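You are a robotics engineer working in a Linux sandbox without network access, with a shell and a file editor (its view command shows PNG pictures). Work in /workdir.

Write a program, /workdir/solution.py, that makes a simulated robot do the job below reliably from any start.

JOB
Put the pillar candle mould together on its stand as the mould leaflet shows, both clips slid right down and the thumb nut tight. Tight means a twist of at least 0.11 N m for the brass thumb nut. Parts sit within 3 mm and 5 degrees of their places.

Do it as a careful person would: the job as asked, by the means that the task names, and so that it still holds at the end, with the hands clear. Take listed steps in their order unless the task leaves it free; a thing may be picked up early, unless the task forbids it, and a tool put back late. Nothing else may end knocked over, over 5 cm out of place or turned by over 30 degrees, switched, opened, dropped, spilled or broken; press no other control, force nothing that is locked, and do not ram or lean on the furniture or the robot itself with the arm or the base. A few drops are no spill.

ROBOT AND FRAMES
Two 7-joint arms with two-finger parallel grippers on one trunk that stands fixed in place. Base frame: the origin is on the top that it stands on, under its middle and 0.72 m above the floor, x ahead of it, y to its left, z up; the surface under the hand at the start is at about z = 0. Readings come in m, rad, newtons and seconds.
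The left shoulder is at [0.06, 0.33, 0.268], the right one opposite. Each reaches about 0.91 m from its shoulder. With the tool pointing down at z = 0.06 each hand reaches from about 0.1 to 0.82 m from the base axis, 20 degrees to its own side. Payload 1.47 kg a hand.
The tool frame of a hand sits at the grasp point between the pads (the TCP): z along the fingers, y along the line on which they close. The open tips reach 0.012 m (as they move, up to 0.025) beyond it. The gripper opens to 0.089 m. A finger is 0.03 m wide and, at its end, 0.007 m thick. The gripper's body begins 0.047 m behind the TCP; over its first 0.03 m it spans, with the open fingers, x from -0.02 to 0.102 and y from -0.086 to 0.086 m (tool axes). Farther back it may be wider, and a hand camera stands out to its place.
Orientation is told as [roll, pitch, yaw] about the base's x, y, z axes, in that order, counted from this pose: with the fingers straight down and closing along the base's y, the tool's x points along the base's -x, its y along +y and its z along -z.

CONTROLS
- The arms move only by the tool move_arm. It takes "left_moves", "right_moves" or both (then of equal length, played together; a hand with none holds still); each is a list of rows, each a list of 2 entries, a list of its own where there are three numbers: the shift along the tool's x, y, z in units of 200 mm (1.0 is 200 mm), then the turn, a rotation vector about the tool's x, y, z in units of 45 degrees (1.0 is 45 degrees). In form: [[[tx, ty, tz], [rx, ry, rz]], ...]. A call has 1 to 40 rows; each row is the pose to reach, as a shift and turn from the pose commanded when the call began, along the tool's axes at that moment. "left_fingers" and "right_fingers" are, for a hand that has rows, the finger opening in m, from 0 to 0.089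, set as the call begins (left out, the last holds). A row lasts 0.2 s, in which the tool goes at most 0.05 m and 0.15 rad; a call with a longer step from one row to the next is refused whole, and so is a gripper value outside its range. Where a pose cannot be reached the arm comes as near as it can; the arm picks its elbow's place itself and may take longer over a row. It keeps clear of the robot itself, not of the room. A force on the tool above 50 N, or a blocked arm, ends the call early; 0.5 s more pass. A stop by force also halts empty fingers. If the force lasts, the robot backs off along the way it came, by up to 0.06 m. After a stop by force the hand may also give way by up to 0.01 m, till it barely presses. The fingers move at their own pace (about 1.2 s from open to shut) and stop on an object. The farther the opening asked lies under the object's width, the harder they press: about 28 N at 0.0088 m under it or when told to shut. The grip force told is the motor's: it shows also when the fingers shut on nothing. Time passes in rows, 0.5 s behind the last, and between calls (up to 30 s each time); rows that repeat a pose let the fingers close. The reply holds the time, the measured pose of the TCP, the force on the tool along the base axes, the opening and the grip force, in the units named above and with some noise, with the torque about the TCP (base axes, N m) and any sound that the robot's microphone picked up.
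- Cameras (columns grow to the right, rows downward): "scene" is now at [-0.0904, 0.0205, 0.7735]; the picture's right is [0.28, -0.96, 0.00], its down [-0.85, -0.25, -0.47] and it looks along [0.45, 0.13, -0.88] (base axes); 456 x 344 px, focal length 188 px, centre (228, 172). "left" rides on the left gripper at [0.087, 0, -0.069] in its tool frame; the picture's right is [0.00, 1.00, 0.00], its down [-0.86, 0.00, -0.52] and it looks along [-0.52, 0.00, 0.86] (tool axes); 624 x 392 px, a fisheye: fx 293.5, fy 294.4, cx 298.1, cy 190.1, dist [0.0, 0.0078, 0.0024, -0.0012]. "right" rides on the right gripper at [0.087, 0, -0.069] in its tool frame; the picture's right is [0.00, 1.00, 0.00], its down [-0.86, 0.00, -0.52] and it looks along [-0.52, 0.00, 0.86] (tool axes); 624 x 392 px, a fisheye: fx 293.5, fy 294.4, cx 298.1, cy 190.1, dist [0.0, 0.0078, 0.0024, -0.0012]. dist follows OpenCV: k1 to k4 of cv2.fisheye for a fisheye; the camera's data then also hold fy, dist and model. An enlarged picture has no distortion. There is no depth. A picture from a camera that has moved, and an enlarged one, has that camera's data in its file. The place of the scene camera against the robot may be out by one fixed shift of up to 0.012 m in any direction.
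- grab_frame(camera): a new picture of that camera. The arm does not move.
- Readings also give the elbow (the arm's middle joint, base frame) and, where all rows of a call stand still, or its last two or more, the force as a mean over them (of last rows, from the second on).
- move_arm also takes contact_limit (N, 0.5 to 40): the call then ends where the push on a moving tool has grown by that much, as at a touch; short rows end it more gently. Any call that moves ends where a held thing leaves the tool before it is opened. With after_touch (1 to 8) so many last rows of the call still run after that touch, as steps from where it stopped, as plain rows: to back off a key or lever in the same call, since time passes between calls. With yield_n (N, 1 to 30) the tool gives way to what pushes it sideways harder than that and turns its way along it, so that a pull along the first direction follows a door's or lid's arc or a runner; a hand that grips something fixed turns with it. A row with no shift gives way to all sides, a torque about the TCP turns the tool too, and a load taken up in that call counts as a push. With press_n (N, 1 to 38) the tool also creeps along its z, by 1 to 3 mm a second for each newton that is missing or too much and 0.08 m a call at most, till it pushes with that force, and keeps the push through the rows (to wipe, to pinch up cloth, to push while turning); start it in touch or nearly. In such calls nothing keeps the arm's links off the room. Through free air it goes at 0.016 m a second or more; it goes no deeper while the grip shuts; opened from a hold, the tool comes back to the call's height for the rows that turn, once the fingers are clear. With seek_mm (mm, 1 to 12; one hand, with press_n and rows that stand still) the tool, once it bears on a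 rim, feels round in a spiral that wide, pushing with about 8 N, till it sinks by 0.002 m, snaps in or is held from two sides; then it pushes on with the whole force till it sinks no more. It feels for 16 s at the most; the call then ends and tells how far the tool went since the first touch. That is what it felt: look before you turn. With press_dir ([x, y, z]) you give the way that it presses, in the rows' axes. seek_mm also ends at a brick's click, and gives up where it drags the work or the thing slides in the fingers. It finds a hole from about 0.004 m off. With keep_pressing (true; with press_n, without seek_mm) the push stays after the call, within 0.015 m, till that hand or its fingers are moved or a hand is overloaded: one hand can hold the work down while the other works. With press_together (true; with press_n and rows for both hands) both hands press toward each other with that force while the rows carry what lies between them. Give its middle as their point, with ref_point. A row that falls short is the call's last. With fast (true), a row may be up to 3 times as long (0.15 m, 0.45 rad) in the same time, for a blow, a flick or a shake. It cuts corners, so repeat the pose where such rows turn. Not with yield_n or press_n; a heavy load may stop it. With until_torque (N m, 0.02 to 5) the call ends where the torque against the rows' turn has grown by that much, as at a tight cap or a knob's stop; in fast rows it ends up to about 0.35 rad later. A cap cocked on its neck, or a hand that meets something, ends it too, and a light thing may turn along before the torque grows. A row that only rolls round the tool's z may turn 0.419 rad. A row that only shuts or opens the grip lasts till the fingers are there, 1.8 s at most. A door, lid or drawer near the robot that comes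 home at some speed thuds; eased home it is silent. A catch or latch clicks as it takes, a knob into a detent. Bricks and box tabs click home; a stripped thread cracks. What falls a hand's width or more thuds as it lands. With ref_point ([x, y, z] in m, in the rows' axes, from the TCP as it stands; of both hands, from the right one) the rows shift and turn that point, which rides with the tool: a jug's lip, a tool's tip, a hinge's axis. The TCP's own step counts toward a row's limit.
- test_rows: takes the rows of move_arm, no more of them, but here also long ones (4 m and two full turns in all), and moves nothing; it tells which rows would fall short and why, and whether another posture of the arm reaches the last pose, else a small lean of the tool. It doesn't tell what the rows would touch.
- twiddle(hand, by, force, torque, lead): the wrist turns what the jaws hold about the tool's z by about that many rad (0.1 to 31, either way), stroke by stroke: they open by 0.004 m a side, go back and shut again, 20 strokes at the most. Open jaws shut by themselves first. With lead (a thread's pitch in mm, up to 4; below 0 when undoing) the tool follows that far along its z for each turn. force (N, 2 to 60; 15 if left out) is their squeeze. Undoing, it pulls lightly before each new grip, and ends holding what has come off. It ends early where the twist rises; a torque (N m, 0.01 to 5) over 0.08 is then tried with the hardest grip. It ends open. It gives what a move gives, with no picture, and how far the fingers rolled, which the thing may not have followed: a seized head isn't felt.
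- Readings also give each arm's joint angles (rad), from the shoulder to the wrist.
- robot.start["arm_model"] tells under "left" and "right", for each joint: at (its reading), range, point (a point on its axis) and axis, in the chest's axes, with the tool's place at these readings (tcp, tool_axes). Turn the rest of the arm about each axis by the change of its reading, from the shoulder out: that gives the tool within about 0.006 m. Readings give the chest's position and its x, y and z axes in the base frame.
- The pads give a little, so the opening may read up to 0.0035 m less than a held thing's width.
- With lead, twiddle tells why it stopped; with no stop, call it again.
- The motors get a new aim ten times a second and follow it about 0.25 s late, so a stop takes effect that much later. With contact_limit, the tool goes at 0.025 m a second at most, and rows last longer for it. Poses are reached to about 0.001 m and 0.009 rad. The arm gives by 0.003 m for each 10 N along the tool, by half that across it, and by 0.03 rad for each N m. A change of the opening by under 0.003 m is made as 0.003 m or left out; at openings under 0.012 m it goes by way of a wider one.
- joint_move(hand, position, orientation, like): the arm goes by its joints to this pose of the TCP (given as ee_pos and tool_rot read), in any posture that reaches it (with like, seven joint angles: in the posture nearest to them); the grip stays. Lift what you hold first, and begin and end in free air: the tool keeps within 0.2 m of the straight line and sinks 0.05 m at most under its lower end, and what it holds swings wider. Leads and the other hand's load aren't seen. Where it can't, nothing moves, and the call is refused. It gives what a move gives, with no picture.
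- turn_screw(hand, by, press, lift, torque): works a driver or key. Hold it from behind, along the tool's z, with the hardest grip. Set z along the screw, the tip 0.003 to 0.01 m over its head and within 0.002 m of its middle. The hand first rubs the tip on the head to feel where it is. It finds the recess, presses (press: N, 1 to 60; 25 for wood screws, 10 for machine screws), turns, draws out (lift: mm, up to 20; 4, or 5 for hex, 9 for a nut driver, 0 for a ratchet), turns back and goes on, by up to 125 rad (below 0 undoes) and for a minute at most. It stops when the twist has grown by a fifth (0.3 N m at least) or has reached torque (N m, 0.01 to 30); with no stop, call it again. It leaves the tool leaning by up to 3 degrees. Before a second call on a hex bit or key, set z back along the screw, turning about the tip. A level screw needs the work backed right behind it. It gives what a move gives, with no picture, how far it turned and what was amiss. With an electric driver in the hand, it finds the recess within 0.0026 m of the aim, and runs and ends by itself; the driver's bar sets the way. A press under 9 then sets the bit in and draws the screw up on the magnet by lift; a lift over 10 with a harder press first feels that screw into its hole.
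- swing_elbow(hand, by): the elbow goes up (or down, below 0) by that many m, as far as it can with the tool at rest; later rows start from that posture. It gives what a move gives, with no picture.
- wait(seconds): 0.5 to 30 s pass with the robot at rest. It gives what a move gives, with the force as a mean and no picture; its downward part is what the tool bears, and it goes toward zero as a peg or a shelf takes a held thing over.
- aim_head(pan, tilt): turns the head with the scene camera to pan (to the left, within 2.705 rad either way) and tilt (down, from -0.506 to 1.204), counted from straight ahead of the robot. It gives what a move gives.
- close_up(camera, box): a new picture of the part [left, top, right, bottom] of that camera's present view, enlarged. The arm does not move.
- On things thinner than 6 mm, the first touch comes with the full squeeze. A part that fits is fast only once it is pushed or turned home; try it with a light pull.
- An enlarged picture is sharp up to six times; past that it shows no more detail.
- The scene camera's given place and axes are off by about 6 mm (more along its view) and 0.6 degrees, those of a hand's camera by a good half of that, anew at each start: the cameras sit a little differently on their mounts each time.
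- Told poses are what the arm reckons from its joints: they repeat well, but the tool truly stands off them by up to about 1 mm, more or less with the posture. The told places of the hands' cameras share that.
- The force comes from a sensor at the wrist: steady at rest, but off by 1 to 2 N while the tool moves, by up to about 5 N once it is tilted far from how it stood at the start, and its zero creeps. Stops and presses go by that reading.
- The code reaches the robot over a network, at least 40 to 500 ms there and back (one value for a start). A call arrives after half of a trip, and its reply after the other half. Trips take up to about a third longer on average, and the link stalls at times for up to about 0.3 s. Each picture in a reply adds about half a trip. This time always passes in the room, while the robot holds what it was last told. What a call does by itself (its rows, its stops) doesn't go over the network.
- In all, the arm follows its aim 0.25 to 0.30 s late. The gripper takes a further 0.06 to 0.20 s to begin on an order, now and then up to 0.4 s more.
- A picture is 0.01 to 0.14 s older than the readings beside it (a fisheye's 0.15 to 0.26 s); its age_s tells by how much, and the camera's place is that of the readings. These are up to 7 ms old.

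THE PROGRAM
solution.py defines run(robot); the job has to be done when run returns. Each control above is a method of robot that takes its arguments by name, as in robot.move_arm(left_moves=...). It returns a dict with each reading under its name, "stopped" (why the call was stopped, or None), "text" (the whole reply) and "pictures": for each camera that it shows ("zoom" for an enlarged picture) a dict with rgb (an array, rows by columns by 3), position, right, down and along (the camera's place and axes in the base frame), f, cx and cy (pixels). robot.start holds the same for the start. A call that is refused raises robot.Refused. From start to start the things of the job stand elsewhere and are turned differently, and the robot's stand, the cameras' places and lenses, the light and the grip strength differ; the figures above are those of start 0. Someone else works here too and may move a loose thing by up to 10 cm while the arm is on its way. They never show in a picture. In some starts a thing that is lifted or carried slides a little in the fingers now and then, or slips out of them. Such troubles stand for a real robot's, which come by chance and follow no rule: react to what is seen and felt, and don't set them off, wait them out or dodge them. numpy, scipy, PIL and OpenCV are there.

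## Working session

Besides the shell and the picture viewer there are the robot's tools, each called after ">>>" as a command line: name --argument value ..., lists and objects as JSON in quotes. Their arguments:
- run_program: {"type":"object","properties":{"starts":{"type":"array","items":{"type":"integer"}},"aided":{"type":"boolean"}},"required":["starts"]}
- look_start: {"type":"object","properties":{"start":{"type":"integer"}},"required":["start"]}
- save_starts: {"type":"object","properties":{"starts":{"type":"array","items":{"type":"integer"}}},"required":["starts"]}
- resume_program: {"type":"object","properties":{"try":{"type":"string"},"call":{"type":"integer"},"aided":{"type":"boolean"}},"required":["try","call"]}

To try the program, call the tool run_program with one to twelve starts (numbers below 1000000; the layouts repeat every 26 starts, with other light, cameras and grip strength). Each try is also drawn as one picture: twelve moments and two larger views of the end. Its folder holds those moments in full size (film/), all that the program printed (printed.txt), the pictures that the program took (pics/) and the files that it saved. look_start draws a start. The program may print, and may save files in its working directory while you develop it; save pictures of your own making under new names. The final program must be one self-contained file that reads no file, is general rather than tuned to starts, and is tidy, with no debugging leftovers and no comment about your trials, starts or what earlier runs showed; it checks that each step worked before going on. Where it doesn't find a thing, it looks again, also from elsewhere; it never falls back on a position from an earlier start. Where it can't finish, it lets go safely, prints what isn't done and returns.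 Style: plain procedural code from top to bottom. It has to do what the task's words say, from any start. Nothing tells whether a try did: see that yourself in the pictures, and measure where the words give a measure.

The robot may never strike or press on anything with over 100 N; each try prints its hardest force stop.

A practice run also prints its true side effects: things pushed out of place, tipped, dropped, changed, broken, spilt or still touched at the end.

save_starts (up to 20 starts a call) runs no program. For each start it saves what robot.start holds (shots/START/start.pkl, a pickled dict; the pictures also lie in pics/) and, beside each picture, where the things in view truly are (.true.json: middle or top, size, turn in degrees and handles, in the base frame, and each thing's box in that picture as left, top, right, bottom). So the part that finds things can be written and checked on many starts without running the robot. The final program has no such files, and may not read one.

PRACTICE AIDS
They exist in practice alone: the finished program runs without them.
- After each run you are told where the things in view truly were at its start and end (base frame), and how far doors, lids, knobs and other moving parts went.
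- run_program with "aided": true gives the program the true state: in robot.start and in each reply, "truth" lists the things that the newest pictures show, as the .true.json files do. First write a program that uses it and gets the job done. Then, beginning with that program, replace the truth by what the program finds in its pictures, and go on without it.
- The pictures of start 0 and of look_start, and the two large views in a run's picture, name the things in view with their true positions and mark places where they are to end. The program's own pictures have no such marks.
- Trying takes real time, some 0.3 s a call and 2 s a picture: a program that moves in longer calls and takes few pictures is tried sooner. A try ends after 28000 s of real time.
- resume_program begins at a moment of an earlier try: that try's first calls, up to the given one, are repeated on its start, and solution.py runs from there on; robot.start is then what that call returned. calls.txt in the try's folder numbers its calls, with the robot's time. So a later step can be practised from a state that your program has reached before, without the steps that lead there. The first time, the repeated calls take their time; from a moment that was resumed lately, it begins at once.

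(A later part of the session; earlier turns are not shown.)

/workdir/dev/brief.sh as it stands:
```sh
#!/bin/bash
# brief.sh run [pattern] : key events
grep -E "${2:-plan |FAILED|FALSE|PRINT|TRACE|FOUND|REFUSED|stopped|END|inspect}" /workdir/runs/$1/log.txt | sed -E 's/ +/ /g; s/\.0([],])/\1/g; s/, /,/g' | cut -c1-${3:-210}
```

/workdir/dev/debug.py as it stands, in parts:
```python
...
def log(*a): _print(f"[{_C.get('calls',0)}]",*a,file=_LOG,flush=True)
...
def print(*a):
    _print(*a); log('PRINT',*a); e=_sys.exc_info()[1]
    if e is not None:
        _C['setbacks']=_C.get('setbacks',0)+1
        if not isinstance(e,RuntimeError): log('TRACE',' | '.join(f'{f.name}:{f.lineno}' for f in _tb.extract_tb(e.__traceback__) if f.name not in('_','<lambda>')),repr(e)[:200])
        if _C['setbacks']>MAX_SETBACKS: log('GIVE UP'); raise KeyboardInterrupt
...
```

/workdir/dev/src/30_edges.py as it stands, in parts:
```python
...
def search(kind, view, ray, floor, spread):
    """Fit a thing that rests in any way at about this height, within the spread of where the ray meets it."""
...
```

>>> run_program --starts '[4,6,8,9,13,15,18,19,20,23]'

```text
start 4: the program ran to its end; ended at 820 s after 309 calls; force stops 0; side effects: none; picture: runs/026_start4/film.png
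truly, at the start (base frame, m): red rubber seal middle [0.376, 0.163, 0.012], turned -36.0 degrees; mould half middle [0.278, 0.266, 0.046], turned 34.0 degrees; blue mould clip middle [0.35, -0.299, 0.041], turned -95.0 degrees; mould half middle [0.384, 0.273, 0.046], turned 47.0 degrees; blue mould clip middle [0.356, -0.235, 0.041], turned -95.0 degrees; yellow pouring collar middle [0.237, 0.167, 0.017], turned -129.0 degrees; centring bar middle [0.364, -0.384, 0.011], turned 75.0 degrees; brass thumb nut middle [0.218, -0.334, 0.012], turned -171.0 degrees; mould leaflet middle [0.62, -0.364, 0.133], turned -93.0 degrees; mould stand middle [0.285, -0.09, 0.066], turned -90.0 degrees; mould clip board middle [0.3, -0.295, 0.012], turned -95.0 degrees; mould shell board middle [0.323, 0.254, 0.003], turned -85.0 degrees
truly, at the end (base frame, m): red rubber seal middle [0.285, -0.09, 0.02], turned -68.0 degrees; mould half middle [0.271, -0.091, 0.054], turned 91.0 degrees; blue mould clip middle [0.285, -0.053, 0.057], turned 90.0 degrees; mould half middle [0.299, -0.09, 0.054], turned -90.0 degrees; blue mould clip middle [0.286, -0.128, 0.057], turned -90.0 degrees; yellow pouring collar middle [0.285, -0.091, 0.099], turned -178.0 degrees; centring bar middle [0.285, -0.091, 0.117], turned 90.0 degrees; brass thumb nut middle [0.285, -0.09, 0.128], turned -148.0 degrees; sticky-footed wick middle [0.25, 0.451, 0.037], turned 0.0 degrees; drilled craft stick middle [0.37, 0.448, 0.015], turned -90.0 degrees; sticky-footed wick middle [0.25, 0.497, 0.037], turned 0.0 degrees; drilled craft stick middle [0.37, 0.496, 0.015], turned -90.0 degrees; sticky-footed wick middle [0.25, 0.543, 0.037], turned 0.0 degrees; drilled craft stick middle [0.37, 0.544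, 0.015], turned -90.0 degrees; stick board middle [0.37, 0.52, 0.007], turned -90.0 degrees; wick plate middle [0.25, 0.52, 0.002], turned -90.0 degrees
The mould is assembled and the nut is tight.

start 6: the program ran to its end; ended at 991 s after 367 calls; force stops 0; side effects: none; picture: runs/026_start6/film.png
truly, at the start (base frame, m): red rubber seal middle [0.303, 0.271, 0.012], turned -71.0 degrees; mould half middle [0.39, 0.37, 0.014], turned 90.0 degrees; blue mould clip middle [0.303, -0.24, 0.041], turned -85.0 degrees; mould half middle [0.229, 0.339, 0.046], turned 111.0 degrees; blue mould clip middle [0.298, -0.175, 0.041], turned -85.0 degrees; yellow pouring collar middle [0.238, 0.222, 0.019], turned 8.0 degrees; centring bar middle [0.291, -0.333, 0.011], turned -95.0 degrees; brass thumb nut middle [0.187, -0.362, 0.01], turned -70.0 degrees; mould leaflet middle [0.521, -0.296, 0.133], turned -78.0 degrees; mould clip board middle [0.253, -0.244, 0.012], turned -85.0 degrees; mould stand middle [0.235, -0.04, 0.066], turned -90.0 degrees
truly, at the end (base frame, m): red rubber seal middle [0.235, -0.04, 0.02], turned -110.0 degrees; mould half middle [0.249, -0.04, 0.054], turned -90.0 degrees; blue mould clip middle [0.235, -0.002, 0.057], turned 90.0 degrees; mould half middle [0.221, -0.04, 0.054], turned 90.0 degrees; blue mould clip middle [0.235, -0.078, 0.057], turned -90.0 degrees; yellow pouring collar middle [0.235, -0.041, 0.099], turned -36.0 degrees; centring bar middle [0.235, -0.04, 0.117], turned -90.0 degrees; brass thumb nut middle [0.235, -0.04, 0.128], turned 46.0 degrees; drilled craft stick middle [0.32, 0.498, 0.015], turned -90.0 degrees; sticky-footed wick middle [0.2, 0.501, 0.037], turned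 0.0 degrees; drilled craft stick middle [0.32, 0.546, 0.015], turned -90.0 degrees; mould leaflet middle [0.521, -0.296, 0.133], turned -78.0 degrees; sticky-footed wick middle [0.2, 0.547, 0.037], turned 0.0 degrees; mould shell board middle [0.269, 0.287, 0.003], turned -82.0 degrees; stick board middle [0.32, 0.57, 0.007], turned -90.0 degrees; drilled craft stick middle [0.32, 0.594, 0.015], turned -90.0 degrees
Setback: a collar is no longer where it was.
The mould is assembled and the nut is tight.

start 8: the program ran to its end; ended at 843 s after 321 calls; force stops 0; side effects: none; picture: runs/026_start8/film.png
truly, at the start (base frame, m): red rubber seal middle [0.38, 0.203, 0.012], turned -88.0 degrees; mould half middle [0.221, 0.287, 0.045], turned -175.0 degrees; blue mould clip middle [0.342, -0.304, 0.041], turned -88.0 degrees; mould half middle [0.437, 0.339, 0.014], turned 91.0 degrees; blue mould clip middle [0.34, -0.239, 0.041], turned -88.0 degrees; yellow pouring collar middle [0.211, 0.142, 0.016], turned 58.0 degrees; centring bar middle [0.36, -0.374, 0.011], turned 109.0 degrees; brass thumb nut middle [0.217, -0.351, 0.012], turned -177.0 degrees; mould stand middle [0.285, -0.09, 0.066], turned -90.0 degrees; mould shell board middle [0.31, 0.235, 0.003], turned -90.0 degrees; mould leaflet middle [0.523, -0.382, 0.133], turned -93.0 degrees; mould clip board middle [0.292, -0.305, 0.012], turned -88.0 degrees
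truly, at the end (base frame, m): red rubber seal middle [0.285, -0.09, 0.02], turned -133.0 degrees; mould half middle [0.299, -0.089, 0.054], turned -90.0 degrees; blue mould clip middle [0.286, -0.051, 0.057], turned 90.0 degrees; mould half middle [0.272, -0.09, 0.054], turned 90.0 degrees; blue mould clip middle [0.286, -0.128, 0.057], turned -90.0 degrees; yellow pouring collar middle [0.286, -0.09, 0.099], turned 24.0 degrees; centring bar middle [0.285, -0.09, 0.117], turned -90.0 degrees; brass thumb nut middle [0.285, -0.09, 0.128], turned -121.0 degrees; sticky-footed wick middle [0.25, 0.451, 0.037], turned 0.0 degrees; drilled craft stick middle [0.37, 0.448, 0.015], turned -90.0 degrees; sticky-footed wick middle [0.25, 0.497, 0.037], turned 0.0 degrees; mould leaflet middle [0.523, -0.382, 0.133], turned -93.0 degrees; drilled craft stick middle [0.37, 0.496, 0.015], turned -90.0 degrees; sticky-footed wick middle [0.25, 0.543, 0.037], turned 0.0 degrees; drilled craft stick middle [0.37, 0.544, 0.015], turned -90.0 degrees; stick board middle [0.37, 0.52, 0.007], turned -90.0 degrees
The mould is assembled and the nut is tight.

start 9: the program ran to its end; ended at 1252 s after 557 calls; force stops 0; side effects: none; picture: runs/026_start9/film.png
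truly, at the start (base frame, m): red rubber seal middle [0.323, 0.187, 0.012], turned 164.0 degrees; mould half middle [0.224, 0.333, 0.046], turned 89.0 degrees; blue mould clip middle [0.296, -0.236, 0.041], turned -84.0 degrees; mould half middle [0.388, 0.326, 0.014], turned -36.0 degrees; blue mould clip middle [0.289, -0.172, 0.041], turned -84.0 degrees; yellow pouring collar middle [0.166, 0.211, 0.016], turned 19.0 degrees; centring bar middle [0.294, -0.34, 0.011], turned 57.0 degrees; brass thumb nut middle [0.236, -0.264, 0.012], turned 78.0 degrees; mould leaflet middle [0.515, -0.331, 0.133], turned -76.0 degrees; mould stand middle [0.235, -0.04, 0.066], turned -90.0 degrees; mould clip board middle [0.247, -0.242, 0.012], turned -84.0 degrees
truly, at the end (base frame, m): red rubber seal middle [0.235, -0.04, 0.02], turned 135.0 degrees; mould half middle [0.221, -0.04, 0.054], turned 90.0 degrees; blue mould clip middle [0.234, -0.002, 0.057], turned 89.0 degrees; mould half middle [0.249, -0.04, 0.054], turned -90.0 degrees; blue mould clip middle [0.235, -0.079, 0.057], turned -91.0 degrees; yellow pouring collar middle [0.235, -0.04, 0.099], turned -20.0 degrees; centring bar middle [0.235, -0.04, 0.117], turned 90.0 degrees; brass thumb nut middle [0.235, -0.04, 0.128], turned 102.0 degrees; drilled craft stick middle [0.32, 0.498, 0.015], turned -90.0 degrees; mould leaflet middle [0.515, -0.331, 0.133], turned -76.0 degrees; sticky-footed wick middle [0.2, 0.501, 0.037], turned 0.0 degrees; drilled craft stick middle [0.32, 0.546, 0.015], turned -90.0 degrees; sticky-footed wick middle [0.2, 0.547, 0.037], turned 0.0 degrees; stick board middle [0.32, 0.57, 0.007], turned -90.0 degrees; drilled craft stick middle [0.32, 0.594, 0.015], turned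 -90.0 degrees; mould shell board middle [0.263, 0.26, 0.003], turned -89.0 degrees
Setback: a part slipped out of the fingers on the way.
Setback: the half did not come up with the hand.
Setback: a part slipped out of the fingers on the way.
Setback: a part slipped out of the fingers on the way.
The mould is assembled and the nut is tight.

start 13: the program ran to its end; ended at 842 s after 322 calls; force stops 0; side effects: none; picture: runs/026_start13/film.png
truly, at the start (base frame, m): red rubber seal middle [0.318, 0.222, 0.012], turned -133.0 degrees; mould half middle [0.209, 0.224, 0.046], turned 159.0 degrees; blue mould clip middle [0.301, -0.26, 0.041], turned -95.0 degrees; mould half middle [0.391, 0.372, 0.014], turned -76.0 degrees; blue mould clip middle [0.307, -0.195, 0.041], turned -95.0 degrees; yellow pouring collar middle [0.283, 0.338, 0.019], turned 3.0 degrees; centring bar middle [0.339, -0.331, 0.01], turned -48.0 degrees; brass thumb nut middle [0.216, -0.307, 0.012], turned -5.0 degrees; mould leaflet middle [0.537, -0.276, 0.133], turned -76.0 degrees; mould clip board middle [0.251, -0.255, 0.012], turned -95.0 degrees; mould stand middle [0.235, -0.04, 0.066], turned -90.0 degrees; mould shell board middle [0.267, 0.297, 0.003], turned -87.0 degrees
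truly, at the end (base frame, m): red rubber seal middle [0.235, -0.04, 0.02], turned -168.0 degrees; mould half middle [0.249, -0.04, 0.054], turned -90.0 degrees; blue mould clip middle [0.235, -0.002, 0.057], turned 90.0 degrees; mould half middle [0.221, -0.04, 0.054], turned 90.0 degrees; blue mould clip middle [0.235, -0.078, 0.057], turned -90.0 degrees; yellow pouring collar middle [0.235, -0.041, 0.099], turned -68.0 degrees; centring bar middle [0.235, -0.04, 0.117], turned 90.0 degrees; brass thumb nut middle [0.235, -0.04, 0.128], turned 15.0 degrees; drilled craft stick middle [0.32, 0.498, 0.015], turned -90.0 degrees; sticky-footed wick middle [0.2, 0.501, 0.037], turned 0.0 degrees; drilled craft stick middle [0.32, 0.546, 0.015], turned -90.0 degrees; sticky-footed wick middle [0.2, 0.547, 0.037], turned 0.0 degrees; mould shell board middle [0.267, 0.297, 0.003], turned -87.0 degrees; stick board middle [0.32, 0.57, 0.007], turned -90.0 degrees; drilled craft stick middle [0.32, 0.594, 0.015], turned -90.0 degrees; mould leaflet middle [0.537, -0.276, 0.133], turned -76.0 degrees
The mould is assembled and the nut is tight.

start 15: the program ran to its end; ended at 1106 s after 514 calls; force stops 0; side effects: none; picture: runs/026_start15/film.png
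truly, at the start (base frame, m): red rubber seal middle [0.298, 0.165, 0.01], turned -150.0 degrees; mould half middle [0.148, 0.425, 0.014], turned -127.0 degrees; blue mould clip middle [0.309, -0.255, 0.041], turned -86.0 degrees; mould half middle [0.227, 0.242, 0.046], turned 174.0 degrees; blue mould clip middle [0.304, -0.19, 0.041], turned -86.0 degrees; yellow pouring collar middle [0.329, 0.242, 0.019], turned -90.0 degrees; centring bar middle [0.335, -0.369, 0.008], turned 5.0 degrees; brass thumb nut middle [0.218, -0.362, 0.012], turned -75.0 degrees; mould leaflet middle [0.537, -0.274, 0.133], turned -86.0 degrees; mould stand middle [0.235, -0.04, 0.066], turned -90.0 degrees; mould clip board middle [0.259, -0.258, 0.012], turned -86.0 degrees; mould shell board middle [0.26, 0.285, 0.003], turned -90.0 degrees
truly, at the end (base frame, m): red rubber seal middle [0.235, -0.04, 0.02], turned -123.0 degrees; mould half middle [0.249, -0.04, 0.054], turned -89.0 degrees; blue mould clip middle [0.234, -0.002, 0.057], turned 90.0 degrees; mould half middle [0.221, -0.041, 0.054], turned 91.0 degrees; blue mould clip middle [0.235, -0.078, 0.057], turned -90.0 degrees; yellow pouring collar middle [0.235, -0.04, 0.099], turned -135.0 degrees; centring bar middle [0.235, -0.04, 0.117], turned 90.0 degrees; brass thumb nut middle [0.235, -0.04, 0.128], turned -33.0 degrees; drilled craft stick middle [0.32, 0.498, 0.015], turned -90.0 degrees; sticky-footed wick middle [0.2, 0.501, 0.037], turned 0.0 degrees; drilled craft stick middle [0.32, 0.546, 0.015], turned -90.0 degrees; sticky-footed wick middle [0.2, 0.547, 0.037], turned 0.0 degrees; stick board middle [0.32, 0.57, 0.007], turned -90.0 degrees; mould shell board middle [0.26, 0.285, 0.003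], turned -90.0 degrees; drilled craft stick middle [0.32, 0.594, 0.015], turned -90.0 degrees; mould leaflet middle [0.537, -0.274, 0.133], turned -86.0 degrees
Setback: the half has slid too far.
Setback: there is no way to grip the half.
Setback: the fingers did not get down to the half.
The mould is assembled and the nut is tight.

start 18: the program ran to its end; ended at 955 s after 353 calls; force stops 0; side effects: none; picture: runs/026_start18/film.png
truly, at the start (base frame, m): red rubber seal middle [0.357, 0.165, 0.012], turned -153.0 degrees; mould half middle [0.217, 0.3, 0.046], turned -155.0 degrees; blue mould clip middle [0.31, -0.3, 0.041], turned -90.0 degrees; mould half middle [0.329, 0.209, 0.027], turned -12.0 degrees; blue mould clip middle [0.31, -0.235, 0.041], turned -90.0 degrees; yellow pouring collar middle [0.226, 0.21, 0.019], turned -96.0 degrees; centring bar middle [0.289, -0.366, 0.011], turned 107.0 degrees; brass thumb nut middle [0.203, -0.419, 0.006], turned 50.0 degrees; mould leaflet middle [0.532, -0.33, 0.133], turned -82.0 degrees; mould stand middle [0.235, -0.09, 0.066], turned -90.0 degrees; mould clip board middle [0.26, -0.3, 0.012], turned -90.0 degrees; mould shell board middle [0.273, 0.211, 0.003], turned -96.0 degrees
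truly, at the end (base frame, m): red rubber seal middle [0.235, -0.09, 0.02], turned 144.0 degrees; mould half middle [0.249, -0.09, 0.054], turned -90.0 degrees; blue mould clip middle [0.236, -0.052, 0.057], turned 90.0 degrees; mould half middle [0.222, -0.09, 0.054], turned 90.0 degrees; blue mould clip middle [0.236, -0.128, 0.057], turned -90.0 degrees; yellow pouring collar middle [0.235, -0.09, 0.099], turned -149.0 degrees; centring bar middle [0.235, -0.09, 0.117], turned -90.0 degrees; brass thumb nut middle [0.235, -0.09, 0.128], turned 150.0 degrees; drilled craft stick middle [0.32, 0.448, 0.015], turned -90.0 degrees; drilled craft stick middle [0.32, 0.496, 0.015], turned -90.0 degrees; sticky-footed wick middle [0.2, 0.451, 0.037], turned 0.0 degrees; sticky-footed wick middle [0.2, 0.497, 0.037], turned 0.0 degrees; drilled craft stick middle [0.32, 0.544, 0.015], turned -90.0 degrees; mould leaflet middle [0.532, -0.33, 0.133], turned -82.0 degrees; stick board middle [0.32, 0.52, 0.007], turned -90.0 degrees; sticky-footed wick middle [0.2, 0.543, 0.037], turned 0.0 degrees
The mould is assembled and the nut is tight.

start 19: the program ran to its end; ended at 795 s after 311 calls; force stops 0; side effects: none; picture: runs/026_start19/film.png
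truly, at the start (base frame, m): red rubber seal middle [0.335, 0.217, 0.012], turned 21.0 degrees; mould half middle [0.19, 0.373, 0.046], turned 166.0 degrees; blue mould clip middle [0.303, -0.247, 0.041], turned -92.0 degrees; mould half middle [0.312, 0.353, 0.046], turned 98.0 degrees; blue mould clip middle [0.305, -0.182, 0.041], turned -92.0 degrees; yellow pouring collar middle [0.222, 0.266, 0.019], turned -178.0 degrees; centring bar middle [0.187, -0.242, 0.011], turned -12.0 degrees; brass thumb nut middle [0.175, -0.351, 0.011], turned -74.0 degrees; mould leaflet middle [0.524, -0.317, 0.133], turned -77.0 degrees; mould clip board middle [0.253, -0.245, 0.012], turned -92.0 degrees; mould stand middle [0.235, -0.04, 0.066], turned -90.0 degrees
truly, at the end (base frame, m): red rubber seal middle [0.235, -0.04, 0.02], turned -21.0 degrees; mould half middle [0.249, -0.04, 0.054], turned -90.0 degrees; blue mould clip middle [0.235, -0.001, 0.057], turned 90.0 degrees; mould half middle [0.221, -0.04, 0.054], turned 90.0 degrees; blue mould clip middle [0.235, -0.078, 0.057], turned -90.0 degrees; yellow pouring collar middle [0.235, -0.041, 0.099], turned 87.0 degrees; centring bar middle [0.235, -0.04, 0.117], turned -90.0 degrees; brass thumb nut middle [0.235, -0.04, 0.128], turned -85.0 degrees; drilled craft stick middle [0.32, 0.498, 0.015], turned -90.0 degrees; mould leaflet middle [0.524, -0.317, 0.133], turned -77.0 degrees; sticky-footed wick middle [0.2, 0.501, 0.037], turned 0.0 degrees; drilled craft stick middle [0.32, 0.546, 0.015], turned -90.0 degrees; sticky-footed wick middle [0.2, 0.547, 0.037], turned 0.0 degrees; mould shell board middle [0.262, 0.298, 0.003], turned -86.0 degrees; stick board middle [0.32, 0.57, 0.007], turned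 -90.0 degrees; drilled craft stick middle [0.32, 0.594, 0.015], turned -90.0 degrees
The mould is assembled and the nut is tight.

start 20: the program ran to its end; ended at 859 s after 328 calls; force stops 0; side effects: none; picture: runs/026_start20/film.png
truly, at the start (base frame, m): red rubber seal middle [0.205, 0.37, 0.012], turned 4.0 degrees; mould half middle [0.219, 0.126, 0.014], turned 177.0 degrees; blue mould clip middle [0.31, -0.25, 0.041], turned -90.0 degrees; mould half middle [0.3, 0.37, 0.046], turned 87.0 degrees; blue mould clip middle [0.31, -0.185, 0.041], turned -90.0 degrees; yellow pouring collar middle [0.209, 0.277, 0.019], turned 85.0 degrees; centring bar middle [0.214, -0.273, 0.011], turned 117.0 degrees; brass thumb nut middle [0.206, -0.369, 0.006], turned -108.0 degrees; mould leaflet middle [0.543, -0.333, 0.133], turned -81.0 degrees; mould clip board middle [0.26, -0.25, 0.012], turned -90.0 degrees; mould stand middle [0.235, -0.04, 0.066], turned -90.0 degrees; mould shell board middle [0.26, 0.285, 0.003], turned -90.0 degrees
truly, at the end (base frame, m): red rubber seal middle [0.235, -0.04, 0.02], turned -93.0 degrees; mould half middle [0.249, -0.04, 0.054], turned -90.0 degrees; blue mould clip middle [0.236, -0.003, 0.057], turned 89.0 degrees; mould half middle [0.221, -0.04, 0.054], turned 90.0 degrees; blue mould clip middle [0.235, -0.078, 0.057], turned -90.0 degrees; yellow pouring collar middle [0.235, -0.041, 0.099], turned 42.0 degrees; centring bar middle [0.235, -0.04, 0.117], turned 90.0 degrees; brass thumb nut middle [0.235, -0.04, 0.128], turned 5.0 degrees; drilled craft stick middle [0.32, 0.498, 0.015], turned -90.0 degrees; sticky-footed wick middle [0.2, 0.501, 0.037], turned 0.0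 degrees; drilled craft stick middle [0.32, 0.546, 0.015], turned -90.0 degrees; mould leaflet middle [0.543, -0.333, 0.133], turned -81.0 degrees; sticky-footed wick middle [0.2, 0.547, 0.037], turned 0.0 degrees; stick board middle [0.32, 0.57, 0.007], turned -90.0 degrees; drilled craft stick middle [0.32, 0.594, 0.015], turned -90.0 degrees; mould shell board middle [0.26, 0.285, 0.003], turned -90.0 degrees
The mould is assembled and the nut is tight.

start 23: the program ran to its end; ended at 1217 s after 561 calls; force stops 0; side effects: none; picture: runs/026_start23/film.png
truly, at the start (base frame, m): red rubber seal middle [0.296, 0.254, 0.012], turned -1.0 degrees; mould half middle [0.234, 0.39, 0.046], turned 5.0 degrees; blue mould clip middle [0.31, -0.235, 0.041], turned -86.0 degrees; mould half middle [0.392, 0.387, 0.014], turned 65.0 degrees; blue mould clip middle [0.305, -0.17, 0.041], turned -86.0 degrees; yellow pouring collar middle [0.171, 0.233, 0.019], turned 166.0 degrees; centring bar middle [0.258, -0.191, 0.011], turned 88.0 degrees; brass thumb nut middle [0.22, -0.368, 0.006], turned 102.0 degrees; mould leaflet middle [0.508, -0.326, 0.133], turned -86.0 degrees; mould clip board middle [0.26, -0.239, 0.012], turned -86.0 degrees; mould stand middle [0.235, -0.04, 0.066], turned -90.0 degrees
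truly, at the end (base frame, m): red rubber seal middle [0.235, -0.04, 0.02], turned -37.0 degrees; mould half middle [0.222, -0.04, 0.054], turned 91.0 degrees; blue mould clip middle [0.236, -0.002, 0.057], turned 90.0 degrees; mould half middle [0.249, -0.04, 0.054], turned -89.0 degrees; blue mould clip middle [0.236, -0.079, 0.057], turned -90.0 degrees; yellow pouring collar middle [0.235, -0.04, 0.099], turned 124.0 degrees; centring bar middle [0.235, -0.04, 0.117], turned 90.0 degrees; brass thumb nut middle [0.235, -0.04, 0.128], turned -161.0 degrees; drilled craft stick middle [0.32, 0.498, 0.015], turned -90.0 degrees; mould leaflet middle [0.508, -0.326, 0.133], turned -86.0 degrees; sticky-footed wick middle [0.2, 0.501, 0.037], turned 0.0 degrees; drilled craft stick middle [0.32, 0.546, 0.015], turned -90.0 degrees; mould shell board middle [0.252, 0.315, 0.003], turned -91.0 degrees; sticky-footed wick middle [0.2, 0.547, 0.037], turned 0.0 degrees; stick board middle [0.32, 0.57, 0.007], turned -90.0 degrees; drilled craft stick middle [0.32, 0.594, 0.015], turned -90.0 degrees
Setback: a part slipped out of the fingers on the way.
Setback: a part slipped out of the fingers on the way.
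Setback: the half is not between the fingers.
Setback: a part slipped out of the fingers on the way.
The mould is assembled and the nut is tight.
```

```bash
cd /workdir; for s in 9 15 23; do echo "== $s"; dev/brief.sh 026_start$s 'plan |FAILED|FALSE|PRINT|TRACE|REFUSED|END|inspect|sound|thud|left the' 230; done
```

```text
== 9
[62] fitting_plan seal [322.9,187.9,5.9] [0.2,-0.1,-1.4] 14.7s left w 49 grip [-0,-0,25.8] [180,0,-30] goal [234.6,-39.9,128.6] [0,0,-29.9] tilts [0,0]
[80] lower_into FALSE
[88] lower_into FALSE
[96] lower_into FALSE
[104] lower_into FALSE
[137] fitting_plan half [364.1,291.9,28.8] [-90.3,-0.1,-35.5] 0.0s NONE
[138] fitting_plan half [237.9,332.2,6.4] [0.5,-0.5,88.7] 29.9s left w 80 grip [0,1.1,81.3] [180,10,-90] goal [234.4,-39.9,15.5] [-3,0,90.1] tilts [11,7]
[148] move left [306.3,168.2,188.7] err [76.2,208.3,-37.7] F [-0.3,-0.3,-0.1] open 0.0701 {} elbow 0.55 heard: thud stopped in row 13 (left hand): the held thing left the tool; the commanded pose is now the measured one
[148] PRINT Setback: a part slipped out of the fingers on the way.
[172] fitting_plan half [365.4,292.9,30.9] [-89.7,12.1,-35.7] 0.0s NONE
[172] fitting_plan half [316.2,220.5,9.8] [97.2,0.1,85.8] 0.0s NONE
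[173] shifting_plan half [365.4,292.9,30.9] [-89.7,12.1,-35.7] 5.9s left w 80 grip [0,-7,49.9] [-180,-45,90] goal [495.9,431.9,0] [0,0,-15] tilts [46,45]
[176] pick_up FALSE
[177] fitting_plan half [364.4,293.2,27.9] [-89.7,0.2,-35.9] 0.0s NONE
[177] fitting_plan half [316.4,219.6,9.3] [96.7,1,85.6] 0.0s NONE
[178] shifting_plan half [364.4,293.2,27.9] [-89.7,0.2,-35.9] 7.1s left w 80 grip [0,-7,49.9] [-180,-45,90] goal [495.9,431.9,0] [0,0,-15] tilts [45,45]
[201] fitting_plan half [496.2,431.9,-0] [0.3,-0,-15.2] 34.6s left w 80 grip [0,2.9,79.4] [-180,0,90] goal [234.8,-39.9,15.5] [-3,0,-89.9] tilts [0,3]
[223] fitting_plan half [316.5,219.5,8.9] [96.8,1,85.5] 0.0s NONE
[224] shifting_plan half [316.5,219.5,8.9] [96.8,1,85.5] 4.9s left w 80 grip [-0,19.5,39.2] [180,-60,-90] goal [485.4,191.4,0] [0,0,135] tilts [37,60]
[234] move left [356.9,217.7,53] err [0,0.3,0.1] F [-1.5,0.7,-0.8] open 0.0701 {} elbow 0.53 stopped in row 6 (left hand): the held thing left the tool; the commanded pose is now the measured one
[234] PRINT Setback: the half did not come up with the hand.
[258] fitting_plan half [321.6,226.2,8.9] [96.1,0.1,88.3] 0.0s NONE
[259] shifting_plan half [321.6,226.2,8.9] [96.1,0.1,88.3] 3.8s left w 80 grip [-0,19.5,39.2] [180,-60,-90] goal [482.5,241.7,0] [0,0,150] tilts [36,60]
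[282] fitting_plan half [483.3,241.5,0.1] [-0.1,0,150] 4.1s left w 80 grip [0,13.9,83.5] [180,10,-90] goal [234.4,-39.9,15.5] [-3,0,90.1] tilts [10,7]
[291] move left [464.3,201.1,182.9] err [247.9,240.9,-44.5] F [-0.8,0.2,0.1] open 0.0701 {} elbow 0.56 stopped in row 5 (left hand): the held thing left the tool; the commanded pose is now the measured one
[291] PRINT Setback: a part slipped out of the fingers on the way.
[314] fitting_plan half [489.2,235.4,26.3] [-89.6,0.3,149.2] 0.0s NONE
[315] shifting_plan half [489.2,235.4,26.3] [-89.6,0.3,149.2] 10.6s left w 80 grip [0,-7.8,49] [180,50,-90] goal [485.4,215.4,0] [0,0,135] tilts [40,50]
[335] fitting_plan half [485.3,216,0.2] [0.8,0,135.3] 3.8s left w 80 grip [0,13.9,83.5] [180,10,-90] goal [234.4,-39.9,15.5] [-3,0,90.1] tilts [11,7]
[344] move left [347.3,31,197.8] err [131.2,71.3,-30.1] F [-0.9,-0.3,-0.1] open 0.0701 {} elbow 0.56 heard: thud stopped in row 16 (left hand): the held thing left the tool; the commanded pose is now the measured one
[344] PRINT Setback: a part slipped out of the fingers on the way.
[367] fitting_plan half [452.3,93.5,0] [90.4,0.9,122.2] 0.0s NONE
[368] shifting_plan half [452.3,93.5,0] [90.4,0.9,122.2] 5.6s left w 80 grip [-0,23.8,38.8] [180,-55,-90] goal [485.4,191.4,0] [0,0,135] tilts [35,55]
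[390] fitting_plan half [486.6,191.4,0.3] [-0.1,0,134.9] 3.3s left w 80 grip [0,13.9,83.5] [180,10,-90] goal [234.4,-39.9,15.5] [-3,0,90.1] tilts [10,7]
[414] fitting_plan clip [288.6,-171.1,6.6] [-0,-0.1,-82.9] 11.7s right w 19 grip [9,0,61] [-180,0,-180] goal [234.7,-77.7,22.1] [0,0,-89.9] tilts [0,0]
[441] fitting_plan clip [296.2,-236.1,5.6] [0,-0.2,-83.1] 6.0s right w 19 grip [13.4,0,59] [180,10,0] goal [234.5,-2.1,22.1] [0,0,90.1] tilts [10,10]
[467] fitting_plan collar [167.9,211.2,4] [1.3,-10.1,-5.7] 5.0s left w 59 grip [6.5,-1.8,30.5] [180,25,-15] goal [234.6,-39.9,87.1] [0,0,-44.9] tilts [16,25]
[491] fitting_plan bar [293.9,-339.4,5.8] [-0.3,-0.7,58.1] 6.7s right w 76 grip [0,-1.3,20.2] [180,5,-90] goal [234.6,-39.9,112.1] [0,0,90.1] tilts [5,5]
[516] fitting_plan nut [236.2,-264.5,6.5] [0.2,-0.2,0.6] 6.1s right w 26 grip [-1,-0.3,28.9] [180,10,15] goal [234.6,-39.9,126.1] [0,0,45.1] tilts [10,10]
[557] PRINT The mould is assembled and the nut is tight.
[557] END real=1606
== 15
[64] fitting_plan seal [297.7,164.8,4.2] [8.8,-0.6,3] 13.0s left w 49 grip [-0,1.9,26.7] [180,-5,-90] goal [235.3,-40.8,128.5] [0,0,30] tilts [4,5]
[107] fitting_plan half [228.8,254.3,7.4] [-0.2,-0.1,173.8] 26.9s left w 80 grip [0,6.5,68.5] [180,15,90] goal [235.5,-40.8,15.4] [-3,0,-90] tilts [15,18]
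[120] PRINT Setback: the half has slid too far.
[156] fitting_plan half [477.7,338.6,1.2] [-0,0.2,173.7] 20.6s left w 80 grip [0,2.2,79.4] [180,5,-90] goal [235.1,-40.8,15.4] [-3,0,90] tilts [5,2]
[178] fitting_plan half [182.3,399,1.4] [90.1,0.1,-126.6] 0.0s NONE
[178] shifting_plan half [182.3,399,1.4] [90.1,0.1,-126.6] 2.3s NONE
[231] PRINT Setback: there is no way to grip the half.
[254] fitting_plan half [182.3,399,2.1] [90.1,0,-126.7] 0.0s NONE
[255] shifting_plan half [182.3,399,2.1] [90.1,0,-126.7] 5.3s left w 80 grip [-10.7,33.7,40] [-90,0,-170] goal [459.5,349.5,-0.2] [90,0,90] tilts [10,10]
[259] PRINT Setback: the fingers did not get down to the half.
[271] m057 half 0.18 d=17.0mm 3.8deg [180,400.8,-0.6] [90.1,-0.4,-126.6] sure 116 FAILED
[288] fitting_plan half [129.7,452.9,2.2] [90.1,-0.1,-127.2] 0.0s NONE
[289] shifting_plan half [129.7,452.9,2.2] [90.1,-0.1,-127.2] 2.8s left w 80 grip [-0,21.8,37.3] [180,-55,-90] goal [475.5,359.5,0] [0,0,0] tilts [35,55]
[310] fitting_plan half [475.5,358.5,0.2] [-0.1,0.1,0.2] 4.0s left w 80 grip [-0,17.2,61] [-180,10,90] goal [235.5,-40.8,15.4] [-3,0,-90] tilts [10,13]
[334] fitting_plan clip [305,-191.1,5.4] [0.1,-0.1,-85.8] 17.8s right w 19 grip [9,0,61] [-180,0,-180] goal [235.3,-78.6,22] [0,0,-90] tilts [0,0]
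[360] fitting_plan clip [308.9,-255.6,5.5] [0.1,-0.2,-86.2] 5.9s right w 19 grip [13.4,0,59] [180,10,0] goal [235.3,-3,22] [0,0,90] tilts [10,10]
[386] fitting_plan collar [328.3,241,5.9] [-0,0,0.6] 6.1s left w 59 grip [-0,-0,30] [-180,0,-15] goal [235.3,-40.8,87] [0,0,-45] tilts [0,0]
[408] fitting_plan bar [335.7,-383.1,2.3] [91.6,-0.1,-175.6] 0.0s NONE
[410] shifting_plan bar [335.7,-383.1,2.3] [91.6,-0.1,-175.6] 9.2s right w 76 grip [-0,19.7,-4.7] [180,-80,-90] goal [351.2,-464,8] [90,0,60] tilts [12,10]
[413] pick_up FALSE
[415] inspect
[423] fitting_plan bar [334.6,-364.3,7.7] [-90.2,-0.3,-175.2] 0.0s NONE
[425] shifting_plan bar [334.6,-364.3,7.7] [-90.2,-0.3,-175.2] 4.4s right w 76 grip [0,-14.8,18.3] [180,-75,90] goal [473.7,181,3.1] [-22.5,0,-75] tilts [15,52]
[447] fitting_plan bar [472.2,179.8,-0.3] [-0.2,0,-74.7] 2.9s left w 16 grip [0,0,27.5] [180,0,0] goal [235.3,-40.8,112] [0,0,-90] tilts [0,0]
[471] fitting_plan nut [218.6,-361.2,7.2] [-0.1,0,-4.1] 5.8s right w 26 grip [-3.2,0,29] [180,15,0] goal [235.3,-40.8,126] [0,0,60] tilts [15,15]
[514] PRINT The mould is assembled and the nut is tight.
[514] END real=1479
== 23
[65] fitting_plan seal [296.9,254.1,6] [0,-0.1,6] 16.8s left w 49 grip [-0,-0,24.8] [180,0,-30] goal [234.6,-40,128.7] [0,0,-30] tilts [0,0]
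[107] fitting_plan half [355.5,404.9,-0.8] [89.9,-0.5,64.7] 0.0s NONE
[108] fitting_plan half [236.6,376.7,7.3] [0.4,0.2,5.1] 40.9s left w 80 grip [0,7.7,68.1] [-180,20,90] goal [234.9,-40,15.6] [-3,0,-90] tilts [20,23]
[119] move left [309.7,300.4,167.2] err [63.2,340.8,-44.9] F [-0.1,-0.2,0] open 0.07 {} elbow 0.54 stopped in row 10 (left hand): the held thing left the tool; the commanded pose is now the measured one
[119] PRINT Setback: a part slipped out of the fingers on the way.
[146] inspect
[150] fitting_plan half [356.2,404.8,-1.4] [89.9,-1.7,64.6] 0.0s NONE
[150] fitting_plan half [285.2,304.5,6.7] [90.1,-0.2,-24.1] 0.0s NONE
[151] shifting_plan half [356.2,404.8,-1.4] [89.9,-1.7,64.6] 5.2s left w 80 grip [0.7,33.4,40] [90,0,-5] goal [460.9,215.9,-0.2] [90,0,75] tilts [3,5]
[169] fitting_plan half [460.5,215.9,-0.7] [90,0.4,75] 0.0s NONE
[169] fitting_plan half [285.5,304.9,6.2] [90.7,0,-24.3] 0.0s NONE
[170] shifting_plan half [460.5,215.9,-0.7] [90,0.4,75] 6.2s left w 80 grip [-0,23.6,37] [180,-60,-90] goal [485.4,215.4,0] [0,0,135] tilts [30,60]
[192] fitting_plan half [486.7,215.4,0.3] [-0.1,-0,134.8] 37.9s left w 80 grip [0,2.2,79.4] [180,5,-90] goal [234.4,-40,15.6] [-3,0,90] tilts [5,2]
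[201] move left [298.7,-7.1,231.5] err [70.2,32.8,7.4] F [-0.4,-0.3,0.1] open 0.07 {} elbow 0.56 heard: thud,thud stopped in row 20 (left hand): the held thing left the tool; the commanded pose is now the measured one
[201] PRINT Setback: a part slipped out of the fingers on the way.
[228] inspect
[232] fitting_plan half [284.6,304.1,4.4] [89.5,1.5,-23.9] 0.0s NONE
[232] fitting_plan half [351.4,18.1,-0.6] [89.2,-0.7,115.9] 0.0s NONE
[233] shifting_plan half [284.6,304.1,4.4] [89.5,1.5,-23.9] 6.9s left w 80 grip [0.7,33.4,40] [90,0,-5] goal [459.5,301.5,-0.2] [90,0,90] tilts [6,5]
[239] m057 half 0.13 d=18.7mm 6.9deg [284.8,304.3,5.4] [90,0,-24] sure 156 FAILED
[239] PRINT Setback: the half is not between the fingers.
[246] m059 half 0.08 d=9.6mm 9.8deg [284.8,304.3,5.4] [90,0,-24] sure 156 FAILED
[266] inspect
[270] fitting_plan half [351.9,17.2,-2.5] [89.6,2.8,115.9] 0.0s NONE
[270] fitting_plan half [251.9,399.1,5.4] [89.3,-1.4,-15] 0.0s NONE
[271] shifting_plan half [351.9,17.2,-2.5] [89.6,2.8,115.9] 3.3s left w 80 grip [-0.7,33.4,40] [-90,0,-175] goal [392.9,105.5,-0.2] [90,0,60] tilts [2,5]
[280] move left [402.5,52.2,132.2] err [-24.5,-33,68.7] F [-0.3,-0.8,0] open 0.07 {} elbow 0.56 stopped in row 7 (left hand): the held thing left the tool; the commanded pose is now the measured one
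[280] PRINT Setback: a part slipped out of the fingers on the way.
[307] fitting_plan half [252.2,400.4,4.6] [90.1,0.8,-15] 0.0s NONE
[307] fitting_plan half [345.2,35.9,1.8] [90.9,0.3,105.3] 0.0s NONE
[308] shifting_plan half [252.2,400.4,4.6] [90.1,0.8,-15] 5.0s left w 80 grip [1.5,33.3,40] [90,0,-10] goal [459.5,349.5,-0.2] [90,0,90] tilts [11,10]
[326] fitting_plan half [460.1,349.8,-0.8] [90,0.3,89.7] 0.0s NONE
[326] fitting_plan half [345.2,35.9,1.8] [90.9,0.3,105.3] 0.0s NONE
[327] shifting_plan half [460.1,349.8,-0.8] [90,0.3,89.7] 6.2s left w 80 grip [-0,23.8,38.8] [180,-55,-90] goal [503.1,363.1,0] [0,0,165] tilts [35,55]
[349] fitting_plan half [503.6,363.8,0.3] [-0.2,-0.1,164.7] 20.3s left w 80 grip [0,2.2,79.4] [180,5,-90] goal [234.4,-40,15.6] [-3,0,90] tilts [5,2]
[371] fitting_plan half [345.2,35.9,1.8] [90.9,0.3,105.3] 0.0s NONE
[372] shifting_plan half [345.2,35.9,1.8] [90.9,0.3,105.3] 4.6s left w 80 grip [-0,21.8,37.3] [180,-55,-90] goal [393.6,75.6,0] [0,0,-45] tilts [36,55]
[394] fitting_plan half [393.7,75.1,0.2] [0.1,-0,-45] 2.7s left w 80 grip [-0,15.1,80.5] [-180,-5,90] goal [234.9,-40,15.6] [-3,0,-90] tilts [5,2]
[418] fitting_plan clip [304.8,-170.8,4.2] [0,-0.1,-85.8] 10.1s right w 19 grip [11.2,0,60.1] [-180,-5,-180] goal [234.7,-77.8,22.2] [0,0,-90] tilts [5,5]
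[444] fitting_plan clip [309.3,-234.9,5.6] [-0,-0.1,-86.1] 4.9s right w 19 grip [13.4,0,59] [180,10,0] goal [234.6,-2.2,22.2] [0,0,90] tilts [10,10]
[470] fitting_plan collar [170.6,234,5.4] [-0,-0.2,-2.7] 5.0s left w 59 grip [5.3,-1.4,31.1] [-180,20,-15] goal [234.6,-40,87.2] [0,0,-45] tilts [20,20]
[494] fitting_plan bar [258.7,-190.3,6.3] [0.3,0.1,87.6] 8.2s right w 76 grip [0,0,19.2] [180,0,-90] goal [234.6,-40,112.2] [0,0,90] tilts [0,0]
[519] fitting_plan nut [220,-367.2,-0.6] [-0.1,0,-0.7] 5.1s right w 26 grip [-0.2,0.4,31] [-180,20,-60] goal [234.6,-40,126.2] [0,0,120] tilts [20,20]
[561] PRINT The mould is assembled and the nut is tight.
[561] END real=1612
```

```bash
cd /workdir && cat > dev/slips.py <<'E'
import glob,re,sys
for f in sorted(glob.glob('/workdir/runs/0[2-9]*/log.txt')):
    out=[];cur=None
    for l in open(f):
        m=re.match(r'\[\d+\] (fitting|shifting)_plan (\w+) .* w (\d+) ',l)
        if m: cur=m.group(2)[:2]+m.group(3); first=True
        if ' held ' in l and cur and 'stopped' not in l:
            d=re.search(r'd=([\d.]+)mm ([\d.]+)deg',l)
            if d:
                if first: out.append(cur); first=False
                if float(d.group(1))>2.0 or float(d.group(2))>3: out[-1]+=f"(slid {d.group(1)}mm {d.group(2)}d)"
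        if 'left the tool' in l:
            if first: out.append(cur); first=False
            out[-1]+='(DROP)'
    if any('(' in o for o in out): print(f.split('/')[3],' '.join(out))
    else: print(f.split('/')[3],len(out),'clean')
E
python3 dev/slips.py
```

```text
020_start7 0 clean
021_start7 0 clean
022_start1 se49 ha80 ha5 ha80 cl19(slid 31.1mm 3.5d)(DROP) cl19 cl12(slid 1.7mm 5.1d) cl19 co59 ba16 nu26(slid 3.2mm 0.4d)
022_start14 11 clean
022_start15 2 clean
022_start17 se49 ha80 ha80 cl19(slid 2.3mm 0.6d) cl19 co59
022_start2 1 clean
022_start7 se49 ha80 ha5 ha80 cl19 cl19 cl12(slid 2.5mm 0.5d) cl19 cl12 cl12 cl19 cl12 cl12(slid 2.6mm 0.6d) cl12 cl12
025_start1 9 clean
025_start15 se49 ha80 ha80 ha80 ha80 ha80 ha80(DROP) ha80 ha80 ha80 ha80 ha80(DROP) ha80 ha80(DROP) ha80 cl19 cl19(slid 2.1mm 0.8d) co59 ba10 ba10 ba76 ba10 ba10 ba76 ba76 ba10 ba76 ba10 ba10 ba76 ba76
025_start17 se49(slid 2.8mm 1.3d) ha80(DROP) ha80(DROP) ha80 ha80 cl19 cl19 co59 ba16 nu26
025_start2 se49 ha80(DROP) ha80(DROP) ha80 ha80 ha80 ha80 ha80 ha80 ha80 ha80 ha80(DROP) ha80 ha80 cl19 cl19(slid 3.0mm 0.7d) co59 ba76 nu26
025_start21 se49(slid 2.1mm 1.0d) ha80 ha80(DROP) ha80 ha80(slid 3.3mm 0.5d) cl19 cl19(slid 2.2mm 0.4d) co59 ba76 nu26
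025_start22 9 clean
025_start3 8 clean
025_start7 9 clean
026_start13 9 clean
026_start15 se49 ha80(slid 21.1mm 3.2d) ha80 ha80 ha80(slid 2.3mm 2.5d) cl19 cl19 co59 ba76(slid 2.5mm 0.3d) ba16 nu26
026_start18 ha80 se49 ha80 ha80 cl19 cl19 co59 ba16 nu26(slid 2.6mm 1.8d)
026_start19 8 clean
026_start20 9 clean
026_start23 se49 ha80(DROP) ha80 ha80 ha80(DROP) ha80(DROP) ha80(slid 1.5mm 4.0d) ha80 ha80 ha80(slid 4.0mm 4.4d) ha80 cl19 cl19(slid 2.4mm 1.3d) co59 ba76 nu26
026_start4 8 clean
026_start6 10 clean
026_start8 se49(slid 2.8mm 1.4d) ha80 ha80 ha80 cl19 cl19 co59 ba16 nu26
026_start9 se49(slid 5.5mm 2.3d) ha80(DROP) ha80(slid 2.8mm 3.8d) ha80 ha80(DROP) ha80 ha80(DROP) ha80 ha80(DROP) ha80 ha80 cl19 cl19 co59 ba76(slid 2.1mm 0.1d) nu26
```

```bash
cd /workdir && sed -n '/^\[62\] fitting/,/^\[137\]/p' runs/026_start9/log.txt | sed -E 's/ +/ /g; s/\.0([],])/\1/g; s/, /,/g' | cut -c1-220
```

```text
[62] fitting_plan seal [322.9,187.9,5.9] [0.2,-0.1,-1.4] 14.7s left w 49 grip [-0,-0,25.8] [180,0,-30] goal [234.6,-39.9,128.6] [0,0,-29.9] tilts [0,0]
[62] pick_up
[64] m010 half 0.77 d=1.6mm 0.2deg [364.1,291.9,28.8] [-90.3,-0.1,-35.5] sure 34 
[64] unseen collar
[65] m011 half 0.88 d=4.8mm 0.7deg [237.9,332.2,6.4] [0.5,-0.5,88.7] sure 34 
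[66] m012 seal 0.98 d=0.5mm 0.3deg [323.1,187.6,6.1] [0.1,0.1,-1.4] 
[69] m013 seal 0.98 d=1.0mm 0.1deg [322.6,187.9,5.4] [0.1,-0,-1.4] 
[72] m014 seal held 0.63 d=5.5mm 2.3deg [325.8,185.8,38.5] [-1.6,-1.5,-1.4] 
[72] fit_on
[74] m015 seal held 0.62 d=0.5mm 0.2deg [234.1,-39.9,143.8] [-0.3,-0.2,-29.8] 
[75] sight [0.4,0.3,-0.3]
[75] lower_into
[78] move left [233.8,-37.8,158.3] err [0.3,-0.7,6.1] F [-0.3,-0.3,0.1] open 0.0456 {'contact_limit': 5} elbow 0.56 stopped in row 3 (left hand): the force on the tool changed by as much as was asked; the commanded pose 
[79] move left [233.9,-38,158.2] err [0.1,-0.2,-0.1] F [-2.5,3.1,6.7] open 0.0461 {'press_n': 6.566666666666666} elbow 0.56
[80] move left [233.4,-37.5,158.5] err [-0.5,0.5,0.3] F [0.7,-1.2,2.7] open 0.0461 {} elbow 0.56
[80] lower_into FALSE
[82] m016 seal held 0.62 d=0.7mm 1.8deg [234.6,-38.8,142.7] [1.7,-1,-29.9] 
[83] sight [0.3,0.4,-0.2]
[83] lower_into
[86] move left [234.5,-37,158.5] err [1.1,0.6,6.3] F [-0.1,0.4,0.3] open 0.0461 {'contact_limit': 5} elbow 0.56 stopped in row 4 (left hand): the force on the tool changed by as much as was asked; the commanded pose now 
[87] move left [234.6,-37.4,158.5] err [0.1,-0.4,0] F [-0.1,2.5,6.4] open 0.0461 {'press_n': 6.533333333333334} elbow 0.56
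[88] move left [234.3,-36.8,158.5] err [-0.3,0.6,0] F [0.9,-1.6,2.4] open 0.0461 {} elbow 0.56
[88] lower_into FALSE
[90] m017 seal held 0.70 d=1.5mm 1.5deg [234.3,-37.6,141.6] [-0.5,1.3,-29.9] 
[91] sight [0.4,0.4,-0.5]
[91] lower_into
[94] move left [235.2,-39.5,155.7] err [0.9,-1.2,2.8] F [0.3,-1.4,-1.2] open 0.0461 {'contact_limit': 5} elbow 0.56 stopped in row 6 (left hand): the force on the tool changed by as much as was asked; the commanded pose 
[95] move left [235.6,-39.8,154.9] err [0.4,-0.3,-0.8] F [-1.5,2.2,6.8] open 0.0461 {'press_n': 6.566666666666666} elbow 0.56
[96] lower_into FALSE
[98] m018 seal held 0.69 d=0.3mm 0.7deg [236.6,-40.1,143.5] [0.4,-0.7,-29.9] 
[99] sight [0.5,0.5,-0.2]
[99] lower_into
[102] move left [233.4,-37.2,158.3] err [-0.6,0.9,5.4] F [-0.4,0,-0.5] open 0.0461 {'contact_limit': 5} elbow 0.56 stopped in row 4 (left hand): the force on the tool changed by as much as was asked; the commanded pose n
[103] move left [233.4,-37.4,158.3] err [0,-0.2,0] F [-0.2,2.3,6.1] open 0.0461 {'press_n': 6.733333333333333} elbow 0.56
[104] move left [233.3,-37.3,158.3] err [-0.1,0.1,0] F [0.4,-1.1,3.2] open 0.0461 {} elbow 0.56
[104] lower_into FALSE
[105] move left [232.5,-36.7,166.5] err [-0.9,0.7,-1.9] F [-0.3,-0.4,-0.5] open 0.0461 {} elbow 0.56
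[106] m019 seal held 0.70 d=0.3mm 0.6deg [233.2,-38.1,141.9] [-0.5,-0,-29.8] 
[107] sight [0.3,0.6,-0.1]
[107] lower_into
[110] move left [235,-38.8,156.5] err [0.5,-1,3.4] F [0.5,-1.4,0] open 0.0456 {'contact_limit': 5} elbow 0.56 stopped in row 6 (left hand): the force on the tool changed by as much as was asked; the commanded pose now li
[111] move left [235.6,-39.4,154.9] err [0.6,-0.6,-1.6] F [-2.2,0.6,6.9] open 0.0456 {'press_n': 6.666666666666667} elbow 0.56
[112] move left [235.3,-39.2,154.8] err [-0.3,0.2,-0.1] F [1.4,-2.6,1.1] open 0.0456 {} elbow 0.56
[114] move left [234.4,-38,213.6] err [-1.2,1.4,-1.3] F [-0.3,0.1,-0.6] open 0.0584 {} elbow 0.56
[115] m020 seal 0.92 d=2.7mm 1.1deg [235.5,-39.3,128.2] [0.2,-0.3,-29.8] 
[116] move left [312.4,422.8,328.2] err [-1.3,0.4,-1.8] F [-0.2,-0.3,0.1] open 0.0584 {} elbow 0.48
[117] ADVANCE seal t=219.6 real=308
[117] push_down
[122] move right [235.9,-38.5,153.6] err [1.7,1.4,7.5] F [-3.4,-5.7,18.5] open 0.016 {'contact_limit': 40} elbow 0.55
[123] move right [235.8,-38.6,142.9] err [-0.6,-0.9,-5.1] F [-2.4,-3.4,16.8] open 0.016 {'press_n': 28.5} elbow 0.55
[124] move right [233.6,-41.9,203] err [-1,-2,-3] F [0.1,0.1,0.2] open 0.016 {} elbow 0.55
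[125] m021 seal 0.88 d=2.9mm 0.0deg [235,-39.4,105.4] [-0,0,-29.8] 
[127] ADVANCE seal t=244.4 real=332
[127] push_down
[130] move left [235.6,-44.2,183.2] err [1,-1,2.7] F [-1.3,0.1,0.2] open 0.0157 {} elbow 0.51
[132] move left [235.1,-45.2,62.9] err [0.7,-1.9,6.3] F [-2.7,4.9,18.8] open 0.0163 {'contact_limit': 40} elbow 0.47
[133] move left [235.6,-45.3,54.6] err [0.1,-0.5,-4.1] F [-3.9,7.9,27.5] open 0.0163 {'press_n': 28.8} elbow 0.47
[134] move left [233.1,-41.1,205.7] err [-1.5,2.1,-4.8] F [-1,0.3,0.3] open 0.0157 {} elbow 0.52
[135] m022 seal 0.97 d=1.1mm 0.2deg [235.7,-39.8,14.5] [0.2,-0,-29.8] 
[136] move left [311.9,422.9,328] err [-1.8,0.5,-2] F [0.3,-0.5,0.4] open 0.0157 {} elbow 0.47
[137] ADVANCE half t=281.3 real=370
```

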